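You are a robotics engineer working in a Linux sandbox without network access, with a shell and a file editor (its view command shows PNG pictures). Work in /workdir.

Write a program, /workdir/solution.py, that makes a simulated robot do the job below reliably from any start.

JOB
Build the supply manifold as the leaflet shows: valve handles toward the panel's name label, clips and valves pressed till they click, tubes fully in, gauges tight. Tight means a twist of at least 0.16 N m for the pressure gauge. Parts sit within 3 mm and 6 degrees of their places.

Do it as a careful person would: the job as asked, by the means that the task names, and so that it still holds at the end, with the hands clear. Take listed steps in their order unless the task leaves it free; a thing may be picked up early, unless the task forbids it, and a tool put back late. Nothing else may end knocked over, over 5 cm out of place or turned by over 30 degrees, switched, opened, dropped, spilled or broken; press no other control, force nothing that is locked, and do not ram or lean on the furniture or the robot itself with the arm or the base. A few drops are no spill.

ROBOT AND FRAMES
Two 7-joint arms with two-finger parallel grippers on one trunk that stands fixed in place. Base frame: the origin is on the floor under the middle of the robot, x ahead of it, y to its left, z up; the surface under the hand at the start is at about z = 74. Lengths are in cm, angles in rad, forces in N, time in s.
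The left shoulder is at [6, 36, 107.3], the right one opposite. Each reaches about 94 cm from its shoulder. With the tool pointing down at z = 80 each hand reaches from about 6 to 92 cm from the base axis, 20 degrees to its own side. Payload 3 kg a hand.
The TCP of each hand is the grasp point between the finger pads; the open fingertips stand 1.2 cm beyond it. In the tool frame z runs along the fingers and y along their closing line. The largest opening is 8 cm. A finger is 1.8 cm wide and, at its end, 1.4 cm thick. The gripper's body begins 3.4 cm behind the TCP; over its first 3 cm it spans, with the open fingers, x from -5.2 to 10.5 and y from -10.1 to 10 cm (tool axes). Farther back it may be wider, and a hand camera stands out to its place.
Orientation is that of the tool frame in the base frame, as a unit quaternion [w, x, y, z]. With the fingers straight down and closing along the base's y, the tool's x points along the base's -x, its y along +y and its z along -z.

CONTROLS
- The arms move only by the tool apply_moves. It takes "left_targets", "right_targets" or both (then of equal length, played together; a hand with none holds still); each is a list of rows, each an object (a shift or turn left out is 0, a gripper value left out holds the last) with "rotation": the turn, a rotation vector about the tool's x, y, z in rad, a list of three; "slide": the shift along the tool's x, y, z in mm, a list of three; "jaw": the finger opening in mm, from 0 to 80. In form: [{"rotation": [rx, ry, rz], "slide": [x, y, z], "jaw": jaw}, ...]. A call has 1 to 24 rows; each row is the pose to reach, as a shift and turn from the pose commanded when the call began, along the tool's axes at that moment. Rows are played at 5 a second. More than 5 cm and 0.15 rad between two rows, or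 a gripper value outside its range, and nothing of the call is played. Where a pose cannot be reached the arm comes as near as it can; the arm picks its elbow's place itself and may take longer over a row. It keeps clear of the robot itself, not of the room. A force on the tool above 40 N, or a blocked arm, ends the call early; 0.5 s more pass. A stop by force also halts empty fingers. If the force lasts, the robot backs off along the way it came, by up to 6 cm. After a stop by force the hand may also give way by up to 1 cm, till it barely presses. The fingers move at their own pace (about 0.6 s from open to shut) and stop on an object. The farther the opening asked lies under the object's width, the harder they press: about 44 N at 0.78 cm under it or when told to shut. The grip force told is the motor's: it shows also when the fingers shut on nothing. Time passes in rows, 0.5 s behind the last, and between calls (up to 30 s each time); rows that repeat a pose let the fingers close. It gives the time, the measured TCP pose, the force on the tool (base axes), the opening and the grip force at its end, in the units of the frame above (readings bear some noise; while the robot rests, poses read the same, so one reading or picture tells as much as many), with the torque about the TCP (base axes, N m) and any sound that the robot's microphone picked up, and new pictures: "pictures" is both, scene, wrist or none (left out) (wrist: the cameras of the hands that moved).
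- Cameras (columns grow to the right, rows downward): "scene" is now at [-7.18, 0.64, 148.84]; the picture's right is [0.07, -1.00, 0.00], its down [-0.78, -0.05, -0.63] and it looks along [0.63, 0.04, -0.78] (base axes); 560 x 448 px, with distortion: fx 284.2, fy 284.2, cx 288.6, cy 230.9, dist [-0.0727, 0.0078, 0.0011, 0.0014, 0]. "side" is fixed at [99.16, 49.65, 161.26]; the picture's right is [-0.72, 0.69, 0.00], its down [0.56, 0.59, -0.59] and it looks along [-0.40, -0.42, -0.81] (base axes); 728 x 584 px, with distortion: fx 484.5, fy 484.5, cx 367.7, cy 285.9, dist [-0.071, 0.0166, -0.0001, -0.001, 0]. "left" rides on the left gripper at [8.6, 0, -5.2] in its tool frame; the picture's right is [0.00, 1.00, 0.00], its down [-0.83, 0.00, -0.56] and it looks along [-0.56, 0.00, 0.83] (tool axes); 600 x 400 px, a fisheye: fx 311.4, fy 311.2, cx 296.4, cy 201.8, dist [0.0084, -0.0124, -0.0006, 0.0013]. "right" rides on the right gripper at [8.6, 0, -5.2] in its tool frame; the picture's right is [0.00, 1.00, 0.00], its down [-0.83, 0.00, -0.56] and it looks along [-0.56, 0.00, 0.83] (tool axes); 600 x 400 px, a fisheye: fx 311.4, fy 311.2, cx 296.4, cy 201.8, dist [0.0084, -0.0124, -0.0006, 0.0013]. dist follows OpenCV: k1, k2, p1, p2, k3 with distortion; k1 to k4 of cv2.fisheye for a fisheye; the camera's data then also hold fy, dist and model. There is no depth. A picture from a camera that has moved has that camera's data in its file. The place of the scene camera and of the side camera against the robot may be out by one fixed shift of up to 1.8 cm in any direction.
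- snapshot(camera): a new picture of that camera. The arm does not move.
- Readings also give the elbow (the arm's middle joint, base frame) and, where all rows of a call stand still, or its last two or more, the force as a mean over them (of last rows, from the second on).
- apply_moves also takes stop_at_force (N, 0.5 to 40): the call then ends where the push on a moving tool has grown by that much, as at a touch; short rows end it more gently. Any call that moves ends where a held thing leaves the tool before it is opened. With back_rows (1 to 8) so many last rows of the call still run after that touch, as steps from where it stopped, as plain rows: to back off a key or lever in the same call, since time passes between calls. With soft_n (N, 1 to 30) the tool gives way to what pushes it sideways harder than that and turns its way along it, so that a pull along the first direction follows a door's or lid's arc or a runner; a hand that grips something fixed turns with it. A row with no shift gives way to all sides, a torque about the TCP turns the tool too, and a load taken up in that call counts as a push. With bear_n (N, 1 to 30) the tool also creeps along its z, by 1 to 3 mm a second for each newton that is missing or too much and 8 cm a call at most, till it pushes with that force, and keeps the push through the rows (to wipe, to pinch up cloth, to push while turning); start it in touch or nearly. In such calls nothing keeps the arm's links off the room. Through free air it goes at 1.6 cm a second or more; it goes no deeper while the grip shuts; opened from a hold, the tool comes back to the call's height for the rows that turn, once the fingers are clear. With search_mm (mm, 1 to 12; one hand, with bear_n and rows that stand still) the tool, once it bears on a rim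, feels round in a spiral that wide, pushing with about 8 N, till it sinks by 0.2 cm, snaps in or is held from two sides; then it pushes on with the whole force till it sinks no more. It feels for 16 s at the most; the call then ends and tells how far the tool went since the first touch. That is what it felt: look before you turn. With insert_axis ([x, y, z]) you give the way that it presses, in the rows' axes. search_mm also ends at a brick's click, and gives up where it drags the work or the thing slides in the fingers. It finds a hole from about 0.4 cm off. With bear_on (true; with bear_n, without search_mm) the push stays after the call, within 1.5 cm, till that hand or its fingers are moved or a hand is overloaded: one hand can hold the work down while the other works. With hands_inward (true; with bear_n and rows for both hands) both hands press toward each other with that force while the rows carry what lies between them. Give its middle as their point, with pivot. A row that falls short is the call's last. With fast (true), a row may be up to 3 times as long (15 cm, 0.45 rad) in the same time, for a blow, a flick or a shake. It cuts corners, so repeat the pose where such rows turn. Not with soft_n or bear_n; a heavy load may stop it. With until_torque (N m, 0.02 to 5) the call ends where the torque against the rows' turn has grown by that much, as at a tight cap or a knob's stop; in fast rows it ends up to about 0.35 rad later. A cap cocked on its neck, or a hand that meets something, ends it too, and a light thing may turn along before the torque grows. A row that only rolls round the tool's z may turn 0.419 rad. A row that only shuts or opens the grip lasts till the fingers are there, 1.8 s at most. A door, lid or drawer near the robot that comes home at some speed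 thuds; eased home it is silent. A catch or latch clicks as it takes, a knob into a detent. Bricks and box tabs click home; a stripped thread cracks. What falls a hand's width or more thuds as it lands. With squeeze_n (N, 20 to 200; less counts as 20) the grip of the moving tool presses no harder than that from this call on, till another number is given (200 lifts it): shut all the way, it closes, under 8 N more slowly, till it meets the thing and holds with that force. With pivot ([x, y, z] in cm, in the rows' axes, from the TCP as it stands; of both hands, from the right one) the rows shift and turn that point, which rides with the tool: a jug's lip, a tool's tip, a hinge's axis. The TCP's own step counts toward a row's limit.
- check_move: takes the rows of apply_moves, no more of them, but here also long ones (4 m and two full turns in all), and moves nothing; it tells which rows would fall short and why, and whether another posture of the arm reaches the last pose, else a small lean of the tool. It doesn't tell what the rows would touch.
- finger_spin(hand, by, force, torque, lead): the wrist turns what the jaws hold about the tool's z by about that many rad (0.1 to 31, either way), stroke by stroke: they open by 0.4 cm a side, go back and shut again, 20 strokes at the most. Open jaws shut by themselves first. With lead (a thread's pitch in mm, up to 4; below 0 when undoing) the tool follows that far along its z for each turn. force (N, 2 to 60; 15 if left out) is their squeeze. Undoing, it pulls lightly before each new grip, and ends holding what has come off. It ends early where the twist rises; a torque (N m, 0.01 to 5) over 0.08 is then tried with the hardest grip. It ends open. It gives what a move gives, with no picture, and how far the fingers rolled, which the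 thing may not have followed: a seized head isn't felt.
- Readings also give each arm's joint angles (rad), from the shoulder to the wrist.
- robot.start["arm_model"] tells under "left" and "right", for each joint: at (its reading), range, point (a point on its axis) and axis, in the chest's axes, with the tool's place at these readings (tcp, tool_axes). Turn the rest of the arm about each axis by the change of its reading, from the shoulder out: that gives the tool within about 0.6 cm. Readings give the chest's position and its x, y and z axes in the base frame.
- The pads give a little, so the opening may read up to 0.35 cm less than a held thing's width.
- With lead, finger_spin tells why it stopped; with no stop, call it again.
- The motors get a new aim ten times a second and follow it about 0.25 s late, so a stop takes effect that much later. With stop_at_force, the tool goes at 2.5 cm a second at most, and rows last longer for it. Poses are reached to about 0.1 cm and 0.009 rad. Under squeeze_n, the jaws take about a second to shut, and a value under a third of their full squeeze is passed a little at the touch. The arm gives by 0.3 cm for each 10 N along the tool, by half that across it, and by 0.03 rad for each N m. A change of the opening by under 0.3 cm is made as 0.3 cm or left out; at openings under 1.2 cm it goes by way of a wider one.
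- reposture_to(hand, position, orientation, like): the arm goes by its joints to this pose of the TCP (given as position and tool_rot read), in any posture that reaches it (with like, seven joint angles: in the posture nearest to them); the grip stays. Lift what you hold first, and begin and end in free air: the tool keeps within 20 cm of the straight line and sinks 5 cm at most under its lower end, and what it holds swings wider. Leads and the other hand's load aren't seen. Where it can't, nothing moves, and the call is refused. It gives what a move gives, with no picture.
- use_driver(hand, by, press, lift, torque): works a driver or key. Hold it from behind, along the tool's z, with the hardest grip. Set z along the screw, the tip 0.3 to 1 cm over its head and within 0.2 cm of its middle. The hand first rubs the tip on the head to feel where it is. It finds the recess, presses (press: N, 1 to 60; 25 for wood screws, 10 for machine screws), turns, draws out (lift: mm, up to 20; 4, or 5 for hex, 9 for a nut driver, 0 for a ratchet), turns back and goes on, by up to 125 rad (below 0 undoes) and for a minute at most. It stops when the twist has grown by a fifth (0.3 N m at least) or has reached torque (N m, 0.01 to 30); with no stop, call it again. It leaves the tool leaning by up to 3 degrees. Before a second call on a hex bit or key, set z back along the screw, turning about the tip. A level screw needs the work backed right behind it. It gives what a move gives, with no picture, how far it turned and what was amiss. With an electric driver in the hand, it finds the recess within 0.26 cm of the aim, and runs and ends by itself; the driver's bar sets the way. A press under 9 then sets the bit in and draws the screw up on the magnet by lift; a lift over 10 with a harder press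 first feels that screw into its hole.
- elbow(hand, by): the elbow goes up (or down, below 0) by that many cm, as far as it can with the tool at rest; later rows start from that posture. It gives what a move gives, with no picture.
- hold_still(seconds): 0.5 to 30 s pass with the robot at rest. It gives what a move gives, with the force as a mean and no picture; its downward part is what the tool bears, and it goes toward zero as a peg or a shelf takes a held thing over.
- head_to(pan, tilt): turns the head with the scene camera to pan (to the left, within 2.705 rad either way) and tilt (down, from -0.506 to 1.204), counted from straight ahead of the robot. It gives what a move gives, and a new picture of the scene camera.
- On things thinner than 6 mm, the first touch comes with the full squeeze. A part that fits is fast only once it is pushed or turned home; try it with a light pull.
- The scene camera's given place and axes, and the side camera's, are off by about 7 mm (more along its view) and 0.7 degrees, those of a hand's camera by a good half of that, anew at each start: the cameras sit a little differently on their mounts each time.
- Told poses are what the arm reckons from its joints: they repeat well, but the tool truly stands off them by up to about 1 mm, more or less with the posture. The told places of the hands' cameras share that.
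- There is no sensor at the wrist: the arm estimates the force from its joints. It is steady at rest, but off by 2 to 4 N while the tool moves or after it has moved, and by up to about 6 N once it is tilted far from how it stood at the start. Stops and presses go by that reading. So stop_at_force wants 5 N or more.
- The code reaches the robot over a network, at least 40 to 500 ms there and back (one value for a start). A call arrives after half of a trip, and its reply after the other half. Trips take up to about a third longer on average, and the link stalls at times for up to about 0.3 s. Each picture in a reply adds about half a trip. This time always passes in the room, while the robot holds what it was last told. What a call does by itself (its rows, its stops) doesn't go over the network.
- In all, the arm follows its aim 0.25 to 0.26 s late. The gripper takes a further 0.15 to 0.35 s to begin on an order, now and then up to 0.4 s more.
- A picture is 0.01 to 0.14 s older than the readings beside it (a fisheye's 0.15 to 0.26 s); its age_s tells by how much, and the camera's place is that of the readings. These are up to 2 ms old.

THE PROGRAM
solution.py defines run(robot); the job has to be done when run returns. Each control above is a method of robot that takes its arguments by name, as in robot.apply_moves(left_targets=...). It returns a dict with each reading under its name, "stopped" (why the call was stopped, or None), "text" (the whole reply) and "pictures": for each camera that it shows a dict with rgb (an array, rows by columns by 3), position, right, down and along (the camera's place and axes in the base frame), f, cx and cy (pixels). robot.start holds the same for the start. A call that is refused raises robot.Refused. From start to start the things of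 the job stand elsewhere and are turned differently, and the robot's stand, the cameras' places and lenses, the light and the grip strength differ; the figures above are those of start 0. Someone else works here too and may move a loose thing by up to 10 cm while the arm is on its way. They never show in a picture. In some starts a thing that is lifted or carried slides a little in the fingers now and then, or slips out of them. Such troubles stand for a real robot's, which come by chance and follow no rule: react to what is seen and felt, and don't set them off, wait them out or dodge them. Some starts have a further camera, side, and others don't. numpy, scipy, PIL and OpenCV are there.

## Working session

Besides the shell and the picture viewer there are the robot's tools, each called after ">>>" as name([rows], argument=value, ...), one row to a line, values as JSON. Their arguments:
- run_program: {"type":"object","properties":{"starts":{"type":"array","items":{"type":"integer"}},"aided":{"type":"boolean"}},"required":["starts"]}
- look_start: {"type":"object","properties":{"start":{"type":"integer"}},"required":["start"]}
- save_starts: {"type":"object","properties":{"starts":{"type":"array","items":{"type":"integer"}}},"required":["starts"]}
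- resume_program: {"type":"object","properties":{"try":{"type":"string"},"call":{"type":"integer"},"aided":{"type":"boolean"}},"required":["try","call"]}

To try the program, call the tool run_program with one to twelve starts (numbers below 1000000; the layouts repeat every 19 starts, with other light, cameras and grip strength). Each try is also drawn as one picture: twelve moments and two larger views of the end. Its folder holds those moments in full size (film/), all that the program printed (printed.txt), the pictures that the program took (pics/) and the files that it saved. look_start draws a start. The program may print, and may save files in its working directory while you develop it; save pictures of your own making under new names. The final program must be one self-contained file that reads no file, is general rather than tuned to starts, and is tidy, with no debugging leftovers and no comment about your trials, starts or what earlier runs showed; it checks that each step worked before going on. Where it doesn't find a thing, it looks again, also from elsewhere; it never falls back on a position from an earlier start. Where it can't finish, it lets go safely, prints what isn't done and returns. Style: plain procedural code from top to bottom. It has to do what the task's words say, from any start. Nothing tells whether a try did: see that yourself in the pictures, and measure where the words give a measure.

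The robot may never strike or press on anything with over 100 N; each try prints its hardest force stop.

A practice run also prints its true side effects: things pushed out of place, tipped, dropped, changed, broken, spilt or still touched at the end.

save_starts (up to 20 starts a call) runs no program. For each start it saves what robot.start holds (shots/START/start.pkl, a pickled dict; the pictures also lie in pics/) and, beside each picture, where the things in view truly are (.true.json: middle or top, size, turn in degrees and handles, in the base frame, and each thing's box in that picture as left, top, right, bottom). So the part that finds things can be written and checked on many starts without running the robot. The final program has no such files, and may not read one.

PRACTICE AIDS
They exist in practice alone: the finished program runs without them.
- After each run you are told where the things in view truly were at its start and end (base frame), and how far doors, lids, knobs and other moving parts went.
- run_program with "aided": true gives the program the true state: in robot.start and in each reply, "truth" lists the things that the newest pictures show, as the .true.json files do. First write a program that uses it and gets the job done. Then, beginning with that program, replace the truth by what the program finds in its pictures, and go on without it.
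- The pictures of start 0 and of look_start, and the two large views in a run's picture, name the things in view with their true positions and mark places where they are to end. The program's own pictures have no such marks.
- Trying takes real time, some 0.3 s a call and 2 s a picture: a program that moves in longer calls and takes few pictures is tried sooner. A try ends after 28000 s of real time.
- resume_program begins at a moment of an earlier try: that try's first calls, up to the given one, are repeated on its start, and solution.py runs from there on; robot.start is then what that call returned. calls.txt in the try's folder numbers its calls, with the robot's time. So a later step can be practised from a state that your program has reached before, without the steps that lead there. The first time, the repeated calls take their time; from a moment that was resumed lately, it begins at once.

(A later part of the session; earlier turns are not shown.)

>>> run_program(starts=[381,386,388,389,390,392,393,394,395,396,397,398], aided=true)

```text
start 381: the program ran to its end; ended at 1907 s after 843 calls; force stops 2, the hardest at 40 N; side effects: none; picture: runs/020_start381/film.png
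truly, at the start (base frame, cm): manifold panel middle [56.9, -2.8, 77.4], turned 5.0 degrees; red ended header middle [55.2, 42.8, 77.5], turned 148.0 degrees; red tube middle [46.3, 29.8, 78.6], turned -103.0 degrees; red tube middle [53.1, 28.2, 78.6], turned -103.0 degrees; red tube middle [59.9, 26.6, 78.6], turned -103.0 degrees; blue ended header middle [54.1, -42.9, 77.5], turned -8.0 degrees; blue tube middle [45.4, -28.7, 78.6], turned -98.0 degrees; blue tube middle [52.4, -29.7, 78.6], turned -98.0 degrees; blue tube middle [59.3, -30.7, 78.6], turned -98.0 degrees; red handled valve middle [42.2, 36.5, 75.4], turned -116.0 degrees; red handled valve middle [43.9, 21.9, 75.8], turned -87.0 degrees; red handled valve middle [57.2, 20.6, 76.1], turned 1.0 degrees; pressure gauge middle [63.0, 30.7, 77.0], turned 76.0 degrees; bracket clip middle [72.3, 30.4, 75.5], turned -147.0 degrees; bracket clip middle [64.3, 19.5, 75.5], turned -27.0 degrees; blue handled valve middle [49.6, -23.1, 76.1], turned -19.0 degrees
truly, at the end (base frame, cm): manifold panel middle [56.9, -2.8, 77.4], turned 5.0 degrees; red ended header middle [56.4, 2.2, 79.4], turned 5.0 degrees; red tube middle [48.0, 1.4, 88.0], turned -136.0 degrees; red tube middle [53.3, 1.9, 88.0], turned 17.0 degrees; red tube middle [58.7, 2.4, 88.0], turned 150.0 degrees; blue ended header middle [57.2, -6.7, 79.4], turned 5.0 degrees; blue tube middle [48.8, -7.5, 88.0], turned -73.0 degrees; blue tube middle [54.2, -6.9, 88.0], turned 107.0 degrees; blue tube middle [59.6, -6.4, 88.0], turned -39.0 degrees; red handled valve middle [48.0, 0.8, 83.3], turned 5.0 degrees; red handled valve middle [58.8, 1.8, 83.2], turned 5.0 degrees; red handled valve middle [53.4, 1.3, 83.2], turned 5.0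 degrees; pressure gauge middle [64.3, 2.9, 82.3], turned -91.0 degrees; bracket clip middle [68.6, 3.2, 80.4], turned -175.0 degrees; bracket clip middle [44.3, 1.0, 80.4], turned 5.0 degrees; blue handled valve middle [48.9, -8.1, 83.3], turned 5.0 degrees
Setback: the clip does not click, so it has to be turned over
Setback: a tube is no longer where it was
The manifold is built.
clock 1907.2 cpu 131 MB 360

start 386: the program ran to its end; ended at 1923 s after 810 calls; force stops 0; side effects: none; picture: runs/020_start386/film.png
truly, at the start (base frame, cm): manifold panel middle [51.9, 9.8, 77.4], turned 166.0 degrees; red ended header middle [51.6, 51.4, 77.5], turned -2.0 degrees; red tube middle [40.6, 39.1, 78.6], turned -92.0 degrees; red tube middle [47.6, 38.8, 78.6], turned -92.0 degrees; red tube middle [54.6, 38.5, 78.6], turned -92.0 degrees; blue ended header middle [51.8, -32.3, 77.5], turned 1.0 degrees; blue tube middle [41.1, -19.6, 78.6], turned -89.0 degrees; blue tube middle [48.1, -19.5, 78.6], turned -89.0 degrees; blue tube middle [55.1, -19.4, 78.6], turned -89.0 degrees; red handled valve middle [33.9, 45.0, 75.2], turned -173.0 degrees; red handled valve middle [33.9, 38.8, 75.5], turned 156.0 degrees; red handled valve middle [51.8, 44.4, 76.1], turned 30.0 degrees; pressure gauge middle [63.8, 45.2, 77.0], turned 33.0 degrees; bracket clip middle [43.9, 33.7, 75.5], turned -92.0 degrees; bracket clip middle [56.2, 33.2, 75.5], turned 148.0 degrees; blue handled valve middle [59.3, -25.1, 76.1], turned -76.0 degrees
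truly, at the end (base frame, cm): manifold panel middle [51.8, 9.8, 77.4], turned 166.0 degrees; red ended header middle [50.5, 4.9, 79.4], turned 165.0 degrees; red tube middle [53.4, 4.2, 88.0], turned -57.0 degrees; red tube middle [58.6, 2.8, 88.0], turned -72.0 degrees; red tube middle [48.1, 5.5, 88.0], turned 108.0 degrees; blue ended header middle [52.8, 13.4, 79.4], turned 166.0 degrees; blue tube middle [50.4, 14.1, 88.0], turned -71.0 degrees; blue tube middle [55.7, 12.7, 88.0], turned 99.0 degrees; blue tube middle [60.9, 11.4, 88.0], turned 82.0 degrees; red handled valve middle [58.8, 3.5, 83.2], turned 167.0 degrees; red handled valve middle [53.6, 4.8, 83.2], turned 164.0 degrees; red handled valve middle [48.3, 6.2, 83.2], turned 166.0 degrees; pressure gauge middle [42.7, 6.9, 82.3], turned 172.0 degrees; bracket clip middle [38.8, 8.0, 80.4], turned -15.0 degrees; bracket clip middle [62.4, 1.9, 80.4], turned 165.0 degrees; blue handled valve middle [50.7, 14.7, 83.3], turned 161.0 degrees
The manifold is built.
clock 1922.5 cpu 162 MB 353

start 388: the program ran to its end; ended at 444 s after 241 calls; force stops 0; side effects: pm cold clip is still touched; picture: runs/020_start388/film.png
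truly, at the start (base frame, cm): manifold panel middle [57.3, -7.1, 77.4], turned 1.0 degrees; red ended header middle [52.8, 28.6, 77.5], turned -9.0 degrees; red tube middle [45.5, 17.3, 78.6], turned -97.0 degrees; red tube middle [52.5, 16.5, 78.6], turned -97.0 degrees; red tube middle [59.4, 15.6, 78.6], turned -97.0 degrees; blue ended header middle [57.0, -51.8, 77.5], turned 0.0 degrees; blue tube middle [46.5, -39.0, 78.6], turned -90.0 degrees; blue tube middle [53.5, -39.0, 78.6], turned -90.0 degrees; blue tube middle [60.5, -39.0, 78.6], turned -90.0 degrees; red handled valve middle [41.7, 12.0, 76.1], turned 163.0 degrees; red handled valve middle [52.5, 22.5, 77.8], turned -97.0 degrees; red handled valve middle [59.5, 21.7, 77.8], turned -97.0 degrees; pressure gauge middle [65.5, 21.5, 77.0], turned -102.0 degrees; bracket clip middle [52.5, 6.5, 74.9], turned 86.0 degrees; bracket clip middle [65.7, 11.3, 75.5], turned 27.0 degrees; blue handled valve middle [40.9, -40.6, 75.4], turned -3.0 degrees
truly, at the end (base frame, cm): manifold panel middle [57.3, -7.1, 77.4], turned 1.0 degrees; red ended header middle [57.3, -2.1, 79.5], turned 1.0 degrees; red tube middle [45.5, 17.3, 78.6], turned -97.0 degrees; red tube middle [52.5, 16.5, 78.6], turned -97.0 degrees; red tube middle [59.4, 15.6, 78.6], turned -97.0 degrees; blue ended header middle [57.5, -10.9, 79.5], turned 1.0 degrees; blue tube middle [47.1, 37.1, 77.8], turned 150.0 degrees; blue tube middle [53.5, -39.0, 78.6], turned -90.0 degrees; blue tube middle [60.5, -39.0, 78.6], turned -90.0 degrees; red handled valve middle [41.7, 12.0, 76.1], turned 164.0 degrees; red handled valve middle [52.5, 22.5, 77.8], turned -97.0 degrees; red handled valve middle [59.5, 21.7, 77.8], turned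 -97.0 degrees; pressure gauge middle [65.5, 21.5, 77.0], turned -102.0 degrees; bracket clip middle [52.5, 6.5, 74.9], turned 86.0 degrees; bracket clip middle [63.6, 13.5, 75.5], turned 27.0 degrees; blue handled valve middle [40.9, -40.6, 75.4], turned 7.0 degrees
Setback: a clip is no longer where it was
Setback: the right hand did not get to its aim (stopped in row 7 (right hand): the held thing left the tool; the commanded pose is now the measured one)
Setback: the left hand did not get to its aim (stopped in row 9 (left hand): the force on the tool changed by as much as was asked; the commanded pose now lies on the row's line, as far along as the tool got)
Setback: the clip is not gripped in a way that suits its place
Setback: there is no place to set the clip down
Setback: there is no place to set the clip down
Setback: there is no place to set the clip down
Setback: there is no place to set the clip down
Setback: there is no place to set the clip down
Setback: there is no place to set the clip down
Setback: there is no place to set the clip down
Setback: there is no place to set the clip down
Setback: there is no place to set the clip down
Setback: there is no place to set the clip down
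Setback: there is no place to set the clip down
Setback: there is no place to set the clip down
Setback: there is no place to set the clip down
Not mounted: clip, clip, clip, clip, gauge, gauge, red valve, red valve, red valve, red tube, red tube, red tube, blue valve, blue valve, blue valve, blue tube, blue tube, blue tube
clock 443.7 cpu 62 MB 360

start 389: the program ran to its end; ended at 538 s after 295 calls; force stops 0; side effects: pm cold clip is still touched; picture: runs/020_start389/film.png
truly, at the start (base frame, cm): manifold panel middle [68.5, -12.5, 77.4], turned -89.0 degrees; red ended header middle [69.1, 29.2, 77.5], turned -1.0 degrees; red tube middle [58.3, 16.7, 78.6], turned -91.0 degrees; red tube middle [65.3, 16.5, 78.6], turned -91.0 degrees; red tube middle [72.3, 16.3, 78.6], turned -91.0 degrees; blue ended header middle [67.0, -51.8, 77.5], turned 0.0 degrees; blue tube middle [56.5, -39.0, 78.6], turned -90.0 degrees; blue tube middle [63.5, -39.0, 78.6], turned -90.0 degrees; blue tube middle [70.5, -39.0, 78.6], turned -90.0 degrees; red handled valve middle [51.5, 16.2, 75.2], turned 173.0 degrees; red handled valve middle [64.8, 22.5, 77.8], turned -91.0 degrees; red handled valve middle [75.4, 22.6, 76.2], turned 161.0 degrees; pressure gauge middle [81.3, 15.6, 77.0], turned 155.0 degrees; bracket clip middle [64.9, 9.4, 75.5], turned 162.0 degrees; bracket clip middle [75.0, 7.3, 75.0], turned 88.0 degrees; blue handled valve middle [50.2, -45.9, 75.6], turned -124.0 degrees
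truly, at the end (base frame, cm): manifold panel middle [68.5, -12.5, 77.4], turned -89.0 degrees; red ended header middle [73.4, -12.4, 79.5], turned -89.0 degrees; red tube middle [58.3, 16.7, 78.6], turned -91.0 degrees; red tube middle [65.3, 16.5, 78.6], turned -91.0 degrees; red tube middle [72.3, 16.3, 78.6], turned -91.0 degrees; blue ended header middle [64.7, -12.6, 79.5], turned -89.0 degrees; blue tube middle [56.5, -39.0, 78.6], turned -90.0 degrees; blue tube middle [57.8, 36.9, 77.8], turned -90.0 degrees; blue tube middle [70.5, -39.0, 78.6], turned -90.0 degrees; red handled valve middle [51.5, 16.2, 75.2], turned 173.0 degrees; red handled valve middle [64.8, 22.5, 77.8], turned -91.0 degrees; red handled valve middle [75.4, 22.6, 76.2], turned 161.0 degrees; pressure gauge middle [81.3, 15.6, 77.0], turned 155.0 degrees; bracket clip middle [73.6, -24.6, 80.4], turned 91.0 degrees; bracket clip middle [73.3, -0.2, 80.4], turned 91.0 degrees; blue handled valve middle [50.1, -45.9, 75.6], turned -124.0 degrees
Setback: a header is no longer where it was
Setback: the clip is not gripped in a way that suits its place
Setback: the clip is not gripped in a way that suits its place
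Setback: there is no place to set the clip down
Setback: there is no place to set the clip down
Setback: there is no place to set the clip down
Setback: there is no place to set the clip down
Setback: there is no place to set the clip down
Setback: there is no place to set the clip down
Setback: there is no place to set the clip down
Setback: there is no place to set the clip down
Setback: there is no place to set the clip down
Setback: there is no place to set the clip down
Setback: there is no place to set the clip down
Setback: there is no place to set the clip down
Setback: there is no place to set the clip down
Setback: there is no place to set the clip down
Setback: there is no place to set the clip down
Not mounted: clip, gauge, gauge, red valve, red valve, red valve, red tube, red tube, red tube, blue valve, blue valve, blue valve, blue tube, blue tube, blue tube
clock 537.8 cpu 55 MB 345

start 390: the program ran to its end; ended at 1908 s after 848 calls; force stops 0; side effects: none; picture: runs/020_start390/film.png
truly, at the start (base frame, cm): manifold panel middle [56.4, 1.7, 77.4], turned 173.0 degrees; red ended header middle [56.0, 40.0, 77.5], turned 2.0 degrees; red tube middle [45.9, 26.9, 78.6], turned -88.0 degrees; red tube middle [52.9, 27.1, 78.6], turned -88.0 degrees; red tube middle [59.9, 27.3, 78.6], turned -88.0 degrees; blue ended header middle [57.0, -41.8, 77.5], turned 0.0 degrees; blue tube middle [46.5, -29.0, 78.6], turned -90.0 degrees; blue tube middle [53.5, -29.0, 78.6], turned -90.0 degrees; blue tube middle [60.5, -29.0, 78.6], turned -90.0 degrees; red handled valve middle [64.2, 18.5, 75.8], turned -101.0 degrees; red handled valve middle [61.9, 33.3, 76.3], turned 122.0 degrees; red handled valve middle [62.7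, 45.9, 75.2], turned 82.0 degrees; pressure gauge middle [67.1, 26.6, 77.0], turned 83.0 degrees; bracket clip middle [53.0, 18.2, 75.3], turned 126.0 degrees; bracket clip middle [73.4, 30.8, 74.6], turned 9.0 degrees; blue handled valve middle [60.7, -24.6, 76.1], turned -57.0 degrees
truly, at the end (base frame, cm): manifold panel middle [56.4, 1.7, 77.4], turned 173.0 degrees; red ended header middle [55.8, -3.3, 79.4], turned 173.0 degrees; red tube middle [64.1, -4.3, 88.0], turned -106.0 degrees; red tube middle [58.8, -3.6, 88.0], turned -100.0 degrees; red tube middle [53.4, -3.0, 88.0], turned 110.0 degrees; blue ended header middle [56.8, 5.5, 79.4], turned 173.0 degrees; blue tube middle [65.2, 4.6, 88.0], turned -123.0 degrees; blue tube middle [59.8, 5.2, 88.0], turned -1.0 degrees; blue tube middle [54.4, 5.8, 88.0], turned -31.0 degrees; red handled valve middle [53.4, -2.4, 83.3], turned 174.0 degrees; red handled valve middle [64.2, -3.7, 83.3], turned 173.0 degrees; red handled valve middle [58.8, -3.0, 83.3], turned 173.0 degrees; pressure gauge middle [47.8, -2.3, 82.3], turned -135.0 degrees; bracket clip middle [69.0, 4.0, 80.4], turned 173.0 degrees; bracket clip middle [67.9, -4.7, 80.4], turned 173.0 degrees; blue handled valve middle [54.5, 6.4, 83.3], turned 173.0 degrees
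The manifold is built.
clock 1908.3 cpu 182 MB 360

start 392: the program ran to its end; ended at 1798 s after 922 calls; force stops 2, the hardest at 121 N; side effects: none; picture: runs/020_start392/film.png
truly, at the start (base frame, cm): manifold panel middle [62.1, -0.7, 77.4], turned 179.0 degrees; red ended header middle [61.0, 48.1, 77.5], turned 1.0 degrees; red tube middle [50.8, 35.1, 78.6], turned -89.0 degrees; red tube middle [57.8, 35.2, 78.6], turned -87.0 degrees; red tube middle [64.8, 35.4, 78.6], turned -89.0 degrees; blue ended header middle [62.0, -36.8, 77.5], turned 0.0 degrees; blue tube middle [51.5, -24.0, 78.6], turned -90.0 degrees; blue tube middle [58.5, -24.0, 78.6], turned -90.0 degrees; blue tube middle [65.5, -24.0, 78.6], turned -90.0 degrees; red handled valve middle [48.8, 30.8, 76.1], turned 168.0 degrees; red handled valve middle [70.7, 40.1, 76.2], turned -77.0 degrees; red handled valve middle [58.0, 38.2, 76.1], turned -112.0 degrees; pressure gauge middle [84.0, 34.1, 76.1], turned -140.0 degrees; bracket clip middle [55.4, 22.5, 74.6], turned 103.0 degrees; bracket clip middle [65.4, 30.2, 75.5], turned -89.0 degrees; blue handled valve middle [46.1, -29.3, 75.8], turned 168.0 degrees
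truly, at the end (base frame, cm): manifold panel middle [62.1, -0.7, 77.4], turned 179.0 degrees; red ended header middle [61.9, -5.6, 79.4], turned 179.0 degrees; red tube middle [70.3, -5.8, 88.0], turned 118.0 degrees; red tube middle [59.5, -5.5, 88.0], turned -50.0 degrees; red tube middle [64.9, -5.6, 88.0], turned 158.0 degrees; blue ended header middle [62.1, 3.1, 79.4], turned 179.0 degrees; blue tube middle [70.4, 2.9, 88.0], turned -103.0 degrees; blue tube middle [65.0, 3.1, 88.0], turned -68.0 degrees; blue tube middle [59.6, 3.1, 88.0], turned -26.0 degrees; red handled valve middle [64.9, -5.0, 83.3], turned 178.0 degrees; red handled valve middle [59.5, -4.9, 83.2], turned 179.0 degrees; red handled valve middle [70.3, -5.1, 83.3], turned -180.0 degrees; pressure gauge middle [54.1, 3.2, 82.3], turned 9.0 degrees; bracket clip middle [74.2, -5.9, 80.4], turned 0.0 degrees; bracket clip middle [49.8, -5.4, 80.4], turned -1.0 degrees; blue handled valve middle [59.7, 3.8, 83.3], turned 177.0 degrees
Setback: the clip does not click, so it has to be turned over
Setback: a gauge is no longer where it was
The manifold is built.
clock 1797.7 cpu 154 MB 361

start 393: the program ran to its end; ended at 1714 s after 787 calls; force stops 0; side effects: none; picture: runs/020_start393/film.png
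truly, at the start (base frame, cm): manifold panel middle [65.7, 7.6, 77.4], turned 179.0 degrees; red ended header middle [73.5, 47.7, 77.5], turned -4.0 degrees; red tube middle [56.5, 32.0, 78.6], turned -90.0 degrees; red tube middle [63.5, 32.0, 78.6], turned -90.0 degrees; red tube middle [70.5, 32.0, 78.6], turned -90.0 degrees; blue ended header middle [63.1, -40.0, 77.5], turned 161.0 degrees; blue tube middle [55.4, -26.4, 78.6], turned -88.0 degrees; blue tube middle [62.4, -26.1, 78.6], turned -88.0 degrees; blue tube middle [69.4, -25.8, 78.6], turned -88.0 degrees; red handled valve middle [83.8, 39.4, 75.5], turned -1.0 degrees; red handled valve middle [77.1, 32.2, 76.1], turned -30.0 degrees; red handled valve middle [69.2, 37.3, 76.3], turned -114.0 degrees; pressure gauge middle [85.3, 15.1, 76.1], turned 18.0 degrees; bracket clip middle [63.7, 23.4, 75.3], turned -71.0 degrees; bracket clip middle [50.6, 34.9, 75.1], turned 148.0 degrees; blue handled valve middle [55.1, -32.5, 77.8], turned -88.0 degrees
truly, at the end (base frame, cm): manifold panel middle [65.7, 7.6, 77.4], turned 179.0 degrees; red ended header middle [65.5, 2.6, 79.4], turned 179.0 degrees; red tube middle [73.8, 2.4, 88.0], turned -130.0 degrees; red tube middle [68.4, 2.6, 88.0], turned -141.0 degrees; red tube middle [63.0, 2.7, 88.0], turned -111.0 degrees; blue ended header middle [65.8, 11.4, 79.4], turned 179.0 degrees; blue tube middle [74.1, 11.2, 88.0], turned -175.0 degrees; blue tube middle [68.7, 11.3, 88.0], turned -82.0 degrees; blue tube middle [63.4, 11.4, 88.0], turned 53.0 degrees; red handled valve middle [73.9, 3.1, 83.2], turned 177.0 degrees; red handled valve middle [63.1, 3.3, 83.2], turned -180.0 degrees; red handled valve middle [68.5, 3.2, 83.2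], turned 178.0 degrees; pressure gauge middle [57.5, 2.8, 82.3], turned 77.0 degrees; bracket clip middle [78.0, 11.1, 80.4], turned 179.0 degrees; bracket clip middle [53.6, 11.7, 80.4], turned -2.0 degrees; blue handled valve middle [74.2, 11.8, 83.3], turned 179.0 degrees
Setback: found no valve that can be taken
Setback: no clear way for the left hand
Setback: no clear way for the left hand
The manifold is built.
clock 1714.3 cpu 135 MB 346

start 394: the program ran to its end; ended at 1529 s after 787 calls; force stops 1, the hardest at 40 N; side effects: none; picture: runs/020_start394/film.png
truly, at the start (base frame, cm): manifold panel middle [61.7, -6.7, 77.4], turned 4.0 degrees; red ended header middle [60.1, 28.8, 77.5], turned 2.0 degrees; red tube middle [50.0, 15.6, 78.6], turned -88.0 degrees; red tube middle [57.0, 15.8, 78.6], turned -88.0 degrees; red tube middle [64.0, 16.1, 78.6], turned -88.0 degrees; blue ended header middle [62.0, -51.8, 77.5], turned 0.0 degrees; blue tube middle [51.5, -39.0, 78.6], turned -90.0 degrees; blue tube middle [58.5, -39.0, 78.6], turned -90.0 degrees; blue tube middle [65.5, -39.0, 78.6], turned -90.0 degrees; red handled valve middle [45.3, 20.7, 76.1], turned -101.0 degrees; red handled valve middle [56.1, 21.8, 77.8], turned -88.0 degrees; red handled valve middle [69.3, 12.5, 76.1], turned 151.0 degrees; pressure gauge middle [47.8, 8.4, 77.0], turned 142.0 degrees; bracket clip middle [75.2, 10.2, 75.5], turned -12.0 degrees; bracket clip middle [61.1, 8.4, 75.5], turned -129.0 degrees; blue handled valve middle [65.4, -32.2, 76.1], turned 36.0 degrees
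truly, at the end (base frame, cm): manifold panel middle [61.7, -6.7, 77.4], turned 4.0 degrees; red ended header middle [61.5, -1.7, 79.4], turned 4.0 degrees; red tube middle [58.5, -1.9, 88.0], turned 50.0 degrees; red tube middle [53.1, -2.3, 88.0], turned -95.0 degrees; red tube middle [63.9, -1.6, 88.0], turned 74.0 degrees; blue ended header middle [61.9, -10.5, 79.4], turned 4.0 degrees; blue tube middle [53.5, -11.0, 88.0], turned 107.0 degrees; blue tube middle [58.9, -10.7, 88.0], turned 88.0 degrees; blue tube middle [64.2, -10.3, 88.0], turned -48.0 degrees; red handled valve middle [58.5, -2.6, 83.2], turned 4.0 degrees; red handled valve middle [63.9, -2.2, 83.3], turned 4.0 degrees; red handled valve middle [53.1, -3.0, 83.2], turned 3.0 degrees; pressure gauge middle [69.9, -9.9, 82.3], turned -167.0 degrees; bracket clip middle [49.8, -11.3, 80.4], turned 3.0 degrees; bracket clip middle [74.1, -9.7, 80.4], turned 3.0 degrees; blue handled valve middle [58.9, -11.3, 83.3], turned 4.0 degrees
The manifold is built.
clock 1529.0 cpu 123 MB 364

start 395: the program ran to its end; ended at 1276 s after 554 calls; force stops 0; side effects: none; picture: runs/020_start395/film.png
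truly, at the start (base frame, cm): manifold panel middle [51.2, -13.2, 77.4], turned 175.0 degrees; red ended header middle [53.3, 36.9, 77.5], turned -9.0 degrees; red tube middle [40.8, 26.0, 78.6], turned -99.0 degrees; red tube middle [47.7, 24.9, 78.6], turned -99.0 degrees; red tube middle [54.6, 23.7, 78.6], turned -99.0 degrees; blue ended header middle [52.6, -48.3, 77.5], turned 1.0 degrees; blue tube middle [41.9, -35.7, 78.6], turned -89.0 degrees; blue tube middle [48.9, -35.6, 78.6], turned -89.0 degrees; blue tube middle [55.9, -35.5, 78.6], turned -89.0 degrees; red handled valve middle [39.6, 32.5, 76.3], turned -55.0 degrees; red handled valve middle [37.4, 21.5, 76.1], turned -160.0 degrees; red handled valve middle [67.7, 25.5, 75.4], turned 176.0 degrees; pressure gauge middle [63.4, 19.0, 77.0], turned 12.0 degrees; bracket clip middle [45.7, 19.5, 75.5], turned -145.0 degrees; bracket clip middle [60.9, 28.3, 75.5], turned 1.0 degrees; blue handled valve middle [36.8, -41.5, 75.4], turned -4.0 degrees
truly, at the end (base frame, cm): manifold panel middle [51.1, -13.2, 77.4], turned 175.0 degrees; red ended header middle [50.6, -18.1, 79.4], turned 175.0 degrees; red tube middle [40.8, 26.0, 78.6], turned -99.0 degrees; red tube middle [47.7, 24.9, 78.6], turned -99.0 degrees; red tube middle [56.6, 5.6, 77.8], turned 79.0 degrees; blue ended header middle [51.4, -9.4, 79.5], turned 175.0 degrees; blue tube middle [41.9, -35.7, 78.6], turned -89.0 degrees; blue tube middle [48.9, -35.6, 78.6], turned -89.0 degrees; blue tube middle [55.9, -35.5, 78.6], turned -89.0 degrees; red handled valve middle [39.6, 32.5, 76.3], turned -55.0 degrees; red handled valve middle [37.4, 21.5, 76.1], turned -160.0 degrees; red handled valve middle [67.7, 25.5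, 75.4], turned -178.0 degrees; pressure gauge middle [42.6, -17.4, 82.3], turned 17.0 degrees; bracket clip middle [39.3, -8.3, 80.4], turned 175.0 degrees; bracket clip middle [38.5, -17.1, 80.4], turned 175.0 degrees; blue handled valve middle [36.8, -41.5, 75.4], turned -165.0 degrees
Setback: a clip is no longer where it was
Setback: the right hand did not get to its aim (stopped in row 5 (right hand): the held thing left the tool; the commanded pose is now the measured one)
Setback: found no gauge that can be taken
Setback: found no gauge that can be taken
Setback: found no gauge that can be taken
Setback: found no gauge that can be taken
Setback: found no gauge that can be taken
Setback: found no gauge that can be taken
Setback: found no gauge that can be taken
Setback: found no gauge that can be taken
Setback: found no gauge that can be taken
Setback: found no gauge that can be taken
Setback: found no gauge that can be taken
Setback: found no gauge that can be taken
Setback: found no gauge that can be taken
Setback: found no gauge that can be taken
Not mounted: gauge, red valve, red valve, red valve, red tube, red tube, red tube, blue valve, blue valve, blue valve, blue tube, blue tube, blue tube
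clock 1276.2 cpu 133 MB 353

start 396: the program ran to its end; ended at 1699 s after 801 calls; force stops 0; side effects: none; picture: runs/020_start396/film.png
truly, at the start (base frame, cm): manifold panel middle [66.5, 9.6, 77.4], turned -92.0 degrees; red ended header middle [60.5, 54.3, 77.4], turned 172.0 degrees; red tube middle [51.8, 37.4, 78.6], turned -89.0 degrees; red tube middle [58.8, 37.5, 78.6], turned -89.0 degrees; red tube middle [65.8, 37.6, 78.6], turned -89.0 degrees; blue ended header middle [55.6, -35.3, 77.5], turned 172.0 degrees; blue tube middle [51.2, -19.6, 78.6], turned -87.0 degrees; blue tube middle [58.2, -19.2, 78.6], turned -87.0 degrees; blue tube middle [65.2, -18.8, 78.6], turned -87.0 degrees; red handled valve middle [68.1, 46.4, 76.1], turned -86.0 degrees; red handled valve middle [76.3, 37.9, 76.1], turned 174.0 degrees; red handled valve middle [47.4, 38.0, 76.1], turned -102.0 degrees; pressure gauge middle [76.1, 44.9, 77.0], turned 62.0 degrees; bracket clip middle [49.5, 27.9, 74.6], turned 79.0 degrees; bracket clip middle [69.2, 30.2, 75.5], turned 75.0 degrees; blue handled valve middle [56.0, -26.7, 76.1], turned -132.0 degrees
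truly, at the end (base frame, cm): manifold panel middle [66.5, 9.6, 77.4], turned -92.0 degrees; red ended header middle [71.5, 9.5, 79.4], turned -92.0 degrees; red tube middle [71.8, 17.9, 88.0], turned 24.0 degrees; red tube middle [71.6, 12.5, 88.0], turned -112.0 degrees; red tube middle [71.4, 7.1, 88.0], turned 131.0 degrees; blue ended header middle [62.7, 9.7, 79.4], turned -92.0 degrees; blue tube middle [62.8, 12.7, 88.0], turned -33.0 degrees; blue tube middle [63.0, 18.1, 88.0], turned 53.0 degrees; blue tube middle [62.6, 7.3, 88.0], turned -15.0 degrees; red handled valve middle [70.8, 7.1, 83.3], turned -90.0 degrees; red handled valve middle [71.0, 12.5, 83.2], turned -92.0 degrees; red handled valve middle [71.2, 17.9, 83.3], turned -92.0 degrees; pressure gauge middle [71.2, 1.5, 82.3], turned -1.0 degrees; bracket clip middle [63.1, 21.9, 80.4], turned 88.0 degrees; bracket clip middle [71.9, 21.6, 80.4], turned 87.0 degrees; blue handled valve middle [62.3, 18.1, 83.3], turned -92.0 degrees
The manifold is built.
clock 1698.7 cpu 120 MB 357

start 397: the program ran to its end; ended at 1064 s after 456 calls; force stops 1, the hardest at 184 N; side effects: pm hot valve is still touched; picture: runs/020_start397/film.png
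truly, at the start (base frame, cm): manifold panel middle [49.0, 2.7, 77.4], turned -89.0 degrees; red ended header middle [47.7, 46.3, 77.5], turned 175.0 degrees; red tube middle [37.8, 37.0, 78.6], turned -95.0 degrees; red tube middle [44.8, 36.4, 78.6], turned -95.0 degrees; red tube middle [51.7, 35.8, 78.6], turned -95.0 degrees; blue ended header middle [46.3, -39.7, 77.5], turned -3.0 degrees; blue tube middle [36.6, -26.3, 78.6], turned -93.0 degrees; blue tube middle [43.5, -26.7, 78.6], turned -93.0 degrees; blue tube middle [50.5, -27.1, 78.6], turned -93.0 degrees; red handled valve middle [48.3, 53.4, 75.4], turned -83.0 degrees; red handled valve middle [47.6, 41.5, 76.3], turned 179.0 degrees; red handled valve middle [33.8, 37.1, 76.1], turned 64.0 degrees; pressure gauge middle [59.2, 36.4, 77.0], turned -78.0 degrees; bracket clip middle [43.2, 28.6, 75.5], turned 102.0 degrees; bracket clip middle [56.6, 29.9, 75.5], turned -59.0 degrees; blue handled valve middle [31.0, -24.5, 75.4], turned -9.0 degrees
truly, at the end (base frame, cm): manifold panel middle [49.0, 2.6, 77.4], turned -89.0 degrees; red ended header middle [54.0, 2.6, 79.4], turned -89.0 degrees; red tube middle [37.8, 37.0, 78.6], turned -95.0 degrees; red tube middle [38.2, -46.4, 77.8], turned -5.0 degrees; red tube middle [51.7, 35.8, 78.6], turned -95.0 degrees; blue ended header middle [45.2, 2.6, 79.4], turned -89.0 degrees; blue tube middle [36.6, -26.3, 78.6], turned -93.0 degrees; blue tube middle [43.5, -26.7, 78.6], turned -93.0 degrees; blue tube middle [50.5, -27.1, 78.6], turned -93.0 degrees; red handled valve middle [48.3, 53.4, 75.4], turned -82.0 degrees; red handled valve middle [47.6, 41.5, 76.3], turned 179.0 degrees; red handled valve middle [33.8, 37.1, 80.0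], turned 64.0 degrees; pressure gauge middle [45.3, -5.4, 82.3], turned -107.0 degrees; bracket clip middle [45.3, -9.6, 80.4], turned 91.0 degrees; bracket clip middle [53.9, 14.9, 80.4], turned -90.0 degrees; blue handled valve middle [31.0, -24.5, 75.4], turned 1.0 degrees
Setback: the left hand did not get to its aim (stopped in row 8 (left hand): the held thing left the tool; the commanded pose is now the measured one)
Setback: the clip does not click, so it has to be turned over
Setback: no clear way for the right hand
Setback: no clear way for the right hand
Setback: there is no place to set the valve down
Setback: there is no place to set the valve down
Setback: there is no place to set the valve down
Setback: there is no place to set the valve down
Setback: there is no place to set the valve down
Setback: there is no place to set the valve down
Setback: there is no place to set the valve down
Setback: there is no place to set the valve down
Setback: there is no place to set the valve down
Setback: there is no place to set the valve down
Setback: there is no place to set the valve down
Setback: there is no place to set the valve down
Setback: there is no place to set the valve down
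Setback: there is no place to set the valve down
Setback: there is no place to set the valve down
Setback: there is no place to set the valve down
Setback: no clear way for the right hand
Setback: no clear way for the right hand
Setback: no clear way for the right hand
Not mounted: red valve, red valve, red valve, red tube, red tube, red tube, blue valve, blue valve, blue valve, blue tube, blue tube, blue tube
clock 1063.7 cpu 151 MB 364

start 398: the program ran to its end; ended at 634 s after 339 calls; force stops 1, the hardest at 42 N; side effects: pm hot clip is still touched; picture: runs/020_start398/film.png
truly, at the start (base frame, cm): manifold panel middle [56.1, -1.0, 77.4], turned -8.0 degrees; red ended header middle [56.9, 47.1, 77.3], turned -12.0 degrees; red tube middle [48.2, 30.3, 78.6], turned -94.0 degrees; red tube middle [55.2, 29.8, 78.6], turned -94.0 degrees; red tube middle [62.1, 29.3, 78.6], turned -94.0 degrees; blue ended header middle [55.8, -39.8, 77.5], turned -2.0 degrees; blue tube middle [45.7, -26.7, 78.6], turned -92.0 degrees; blue tube middle [52.7, -26.9, 78.6], turned -92.0 degrees; blue tube middle [59.7, -27.1, 78.6], turned -92.0 degrees; red handled valve middle [53.7, 37.9, 76.3], turned -75.0 degrees; red handled valve middle [54.8, 24.4, 76.1], turned -50.0 degrees; red handled valve middle [62.0, 35.3, 77.8], turned -94.0 degrees; pressure gauge middle [70.0, 33.2, 77.0], turned -94.0 degrees; bracket clip middle [69.4, 22.9, 75.5], turned -84.0 degrees; bracket clip middle [41.8, 30.1, 74.9], turned -178.0 degrees; blue handled valve middle [40.6, -19.1, 75.4], turned -27.0 degrees
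truly, at the end (base frame, cm): manifold panel middle [56.0, -1.0, 77.4], turned -8.0 degrees; red ended header middle [56.7, 3.9, 79.4], turned -8.0 degrees; red tube middle [48.2, 30.3, 78.6], turned -94.0 degrees; red tube middle [55.2, 29.8, 78.6], turned -94.0 degrees; red tube middle [62.1, 29.3, 78.6], turned -94.0 degrees; blue ended header middle [55.5, -4.7, 79.5], turned -8.0 degrees; blue tube middle [45.7, -26.7, 78.6], turned -92.0 degrees; blue tube middle [52.7, -26.9, 78.6], turned -92.0 degrees; blue tube middle [59.7, -27.1, 78.6], turned -92.0 degrees; red handled valve middle [53.7, 37.9, 76.3], turned -75.0 degrees; red handled valve middle [54.8, 24.4, 76.1], turned -50.0 degrees; red handled valve middle [62.0, 35.3, 77.8], turned -94.0 degrees; pressure gauge middle [70.0, 33.2, 77.0], turned -94.0 degrees; bracket clip middle [43.5, -3.2, 80.4], turned 172.0 degrees; bracket clip middle [37.0, -36.0, 109.5], turned -90.0 degrees; blue handled valve middle [40.6, -19.1, 75.4], turned -18.0 degrees
Setback: the clip does not click, so it has to be turned over
Setback: the clip is not gripped in a way that suits its place
Setback: the clip is not gripped in a way that suits its place
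Setback: the clip is not gripped in a way that suits its place
Setback: there is no place to set the clip down
Setback: there is no place to set the clip down
Setback: there is no place to set the clip down
Setback: there is no place to set the clip down
Setback: there is no place to set the clip down
Setback: there is no place to set the clip down
Setback: there is no place to set the clip down
Setback: there is no place to set the clip down
Setback: there is no place to set the clip down
Setback: there is no place to set the clip down
Setback: there is no place to set the clip down
Setback: there is no place to set the clip down
Setback: there is no place to set the clip down
Setback: there is no place to set the clip down
Not mounted: clip, gauge, gauge, red valve, red valve, red valve, red tube, red tube, red tube, blue valve, blue valve, blue valve, blue tube, blue tube, blue tube
clock 633.5 cpu 68 MB 359
```

```bash
cd /workdir; for s in 392 397 398 381 394; do echo == $s; grep -B4 'passed its limit' runs/020_start$s/log.txt | grep -v '^astray\|^fit_panel' | sed 's/; the commanded.*//; s/ (the readings are from after the stop)//; s/the force on the tool passed its//' | cut -c1-330 | tail -$([ $s = 392 -o $s = 397 ] && echo 11 || echo 2); done
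```

```text
== 392
sits_on_seat: True sup 0.77/67 off [ 0.02 -0.03  0.02] r[-0.7 -0.4 -0. ] T? panel T[err [-0.11  0.11  0.03] dyaw -0 tilt 0/0 z 77.4]
  #261 427.5 apply l 2r [0.1 0.6 9.9] 0.02 j0.0  -> p=[49.81, 3.43, 85.21] F=[-0.1, 1.1, 0.4] M=[-0.06, -0.15, -0.04] o=0.0 g=27.2 q=[0.53, 0.35, 0.11, 2.24, -0.07, 0.56, -0.88] ap=24 | 
  #262 431.1 apply l 15r [ 0.4  0.3 35.7] 0.0 j-1 {'stop_at_force': 8} -> p=[49.81, 3.4, 82.29] F=[-0.1, 1.7, -0.5] M=[-0.17, -0.19, 0.0] o=0.0 g=27.7 q=[0.53, 0.42, 0.1, 2.23, -0.09, 0.5, -0.87] ap=25 | stopped in row 15 (left hand): the force on the tool changed by as much as was asked
  #263 431.8 apply l 2r [ 0.1 -0.   3.6] 0.0 j-1  -> p=[49.74, 3.38, 82.24] F=[1.6, 1.6, 1.3] M=[-0.12, 0.1, -0.01] o=0.0 g=0.1 q=[0.53, 0.42, 0.1, 2.23, -0.09, 0.49, -0.87] ap=25 | stopped in row 1 (left hand):  limit at 121 N
--
  #429 941.5 apply r 9r [-0.6 -0.3 24. ] 0.0 j-1 {'stop_at_force': 8} -> p=[59.57, -5.54, 85.9] F=[1.4, 1.8, -0.3] M=[-0.28, 0.16, 0.2] o=2.55 g=35.9 q=[0.43, 0.5, 0.09, 1.94, -0.05, 0.72, -0.2] ap=26 | stopped in row 9 (right hand): the force on the tool changed by as much as was asked
  #430 942.5 apply r 2r [-0.4  0.   3.6] 0.0 j-1  -> p=[59.58, -5.54, 85.9] F=[-0.9, 0.4, 5.7] M=[-0.29, 0.23, 0.2] o=2.55 g=35.9 q=[0.43, 0.5, 0.09, 1.94, -0.05, 0.72, -0.2] ap=26 | 
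  #431 943.5 apply r 2r [0.  0.1 3.6] 0.0 j-1  -> p=[59.59, -5.53, 85.88] F=[-2.5, -0.6, 11.3] M=[-0.36, 0.33, 0.21] o=2.55 g=35.7 q=[0.43, 0.51, 0.09, 1.94, -0.06, 0.73, -0.2] ap=26 | 
  #432 944.5 apply r 2r [0.3 0.1 3.6] 0.0 j-1  -> p=[59.58, -5.53, 85.55] F=[-1.2, 0.2, 12.6] M=[-0.24, 0.26, 0.19] o=2.55 g=36.1 q=[0.43, 0.51, 0.09, 1.95, -0.06, 0.71, -0.2] ap=26 | 
  #433 945.5 apply r 2r [0.1 0.1 3.6] 0.0 j-1  -> p=[59.55, -5.51, 85.44] F=[1.4, 1.4, -0.9] M=[-0.25, 0.08, 0.19] o=2.55 g=36.0 q=[0.43, 0.51, 0.09, 1.95, -0.06, 0.71, -0.19] ap=26 | heard: snap / stopped in row 2 (right hand):  limit at 40 N
== 397
sits_on_seat: True sup 0.91/63 off [ 0.03 -0.05  0.02] r[-0.   0.9  0.1] T[err [-0.04 -0.02  0.01] dyaw -179 tilt 1/180 z 80.4] panel T[err [-0.    0.05  0.01] dyaw -0 tilt 0/0 z 77.4]
  #306 515.7 apply r 7r [-26.1  -0.3  16.7] 0.58 j0.0  -> p=[45.23, -9.59, 85.22] F=[-0.2, -1.9, -2.0] M=[0.23, -0.29, -0.1] o=0.0 g=32.6 q=[0.9, 0.2, -0.28, 2.49, 0.12, 0.45, -1.06] ap=28 | 
  #307 519.3 apply r 15r [ 0.3 -0.1 36.2] 0.01 j-1 {'stop_at_force': 8} -> p=[45.29, -9.67, 82.28] F=[-0.7, 0.1, -0.7] M=[0.15, -0.05, -0.18] o=0.0 g=32.4 q=[0.86, 0.28, -0.24, 2.48, 0.18, 0.38, -1.11] ap=29 | stopped in row 15 (right hand): the force on the tool changed by as much as was asked
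  #308 520.4 apply r 2r [-0.3  0.1  3.6] 0.0 j-1  -> p=[45.04, -9.67, 82.79] F=[-2.5, 0.2, -2.2] M=[0.14, -0.29, -0.07] o=0.19 g=0.0 q=[0.87, 0.27, -0.26, 2.49, 0.16, 0.39, -1.09] ap=28 | stopped in row 2 (right hand):  limit at 184 N
== 398
  #300 551.6 apply l 2r [ 0.3 -0.8  0.9] 0.0 j-1  -> p=[67.82, -6.5, 82.23] F=[-3.3, 4.8, 30.7] M=[0.02, 0.31, 0.03] o=0.0 g=31.9 q=[0.56, 0.95, 0.06, 1.26, -0.06, 0.93, -1.2] ap=21 | 
  #301 552.9 apply l 2r [  0.3  -0.3 -11.1] 0.0 j-1  -> p=[67.79, -6.49, 82.24] F=[1.9, 1.2, 0.0] M=[-0.25, 0.17, 0.05] o=0.0 g=0.0 q=[0.56, 0.94, 0.06, 1.27, -0.06, 0.93, -1.2] ap=21 | stopped in row 2 (left hand):  limit at 42 N
== 381
  #744 1735.6 apply r 2r [0.3 0.3 3.6] 0.0 j-1  -> p=[48.8, -7.46, 85.59] F=[-1.4, -1.1, 14.1] M=[0.0, 0.3, 0.02] o=2.54 g=36.3 q=[0.64, 0.27, -0.05, 2.35, 0.01, 0.52, -0.29] ap=26 | 
  #745 1736.9 apply r 2r [0.4 0.2 3.6] 0.0 j-1  -> p=[48.8, -7.48, 85.44] F=[0.9, 0.2, -0.1] M=[0.0, 0.26, 0.07] o=2.54 g=36.2 q=[0.64, 0.28, -0.05, 2.35, 0.01, 0.52, -0.29] ap=26 | heard: snap / stopped in row 2 (right hand):  limit at 40 N
== 394
  #344 775.2 apply l 2r [ 0.2 -0.3  3.6] 0.0 j-1  -> p=[63.97, -1.89, 86.22] F=[-5.6, 2.9, 25.2] M=[0.11, 0.0, -0.01] o=2.52 g=36.1 q=[0.69, 0.7, -0.13, 1.6, 0.1, 0.86, -0.72] ap=20 | 
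  #345 776.2 apply l 2r [ 0.5 -0.6  2.3] 0.0 j-1  -> p=[63.97, -1.83, 85.91] F=[-1.5, 0.5, 0.9] M=[-0.1, -0.14, -0.04] o=2.52 g=35.5 q=[0.69, 0.7, -0.13, 1.61, 0.1, 0.85, -0.72] ap=21 | heard: snap / stopped in row 2 (left hand):  limit at 40 N
```

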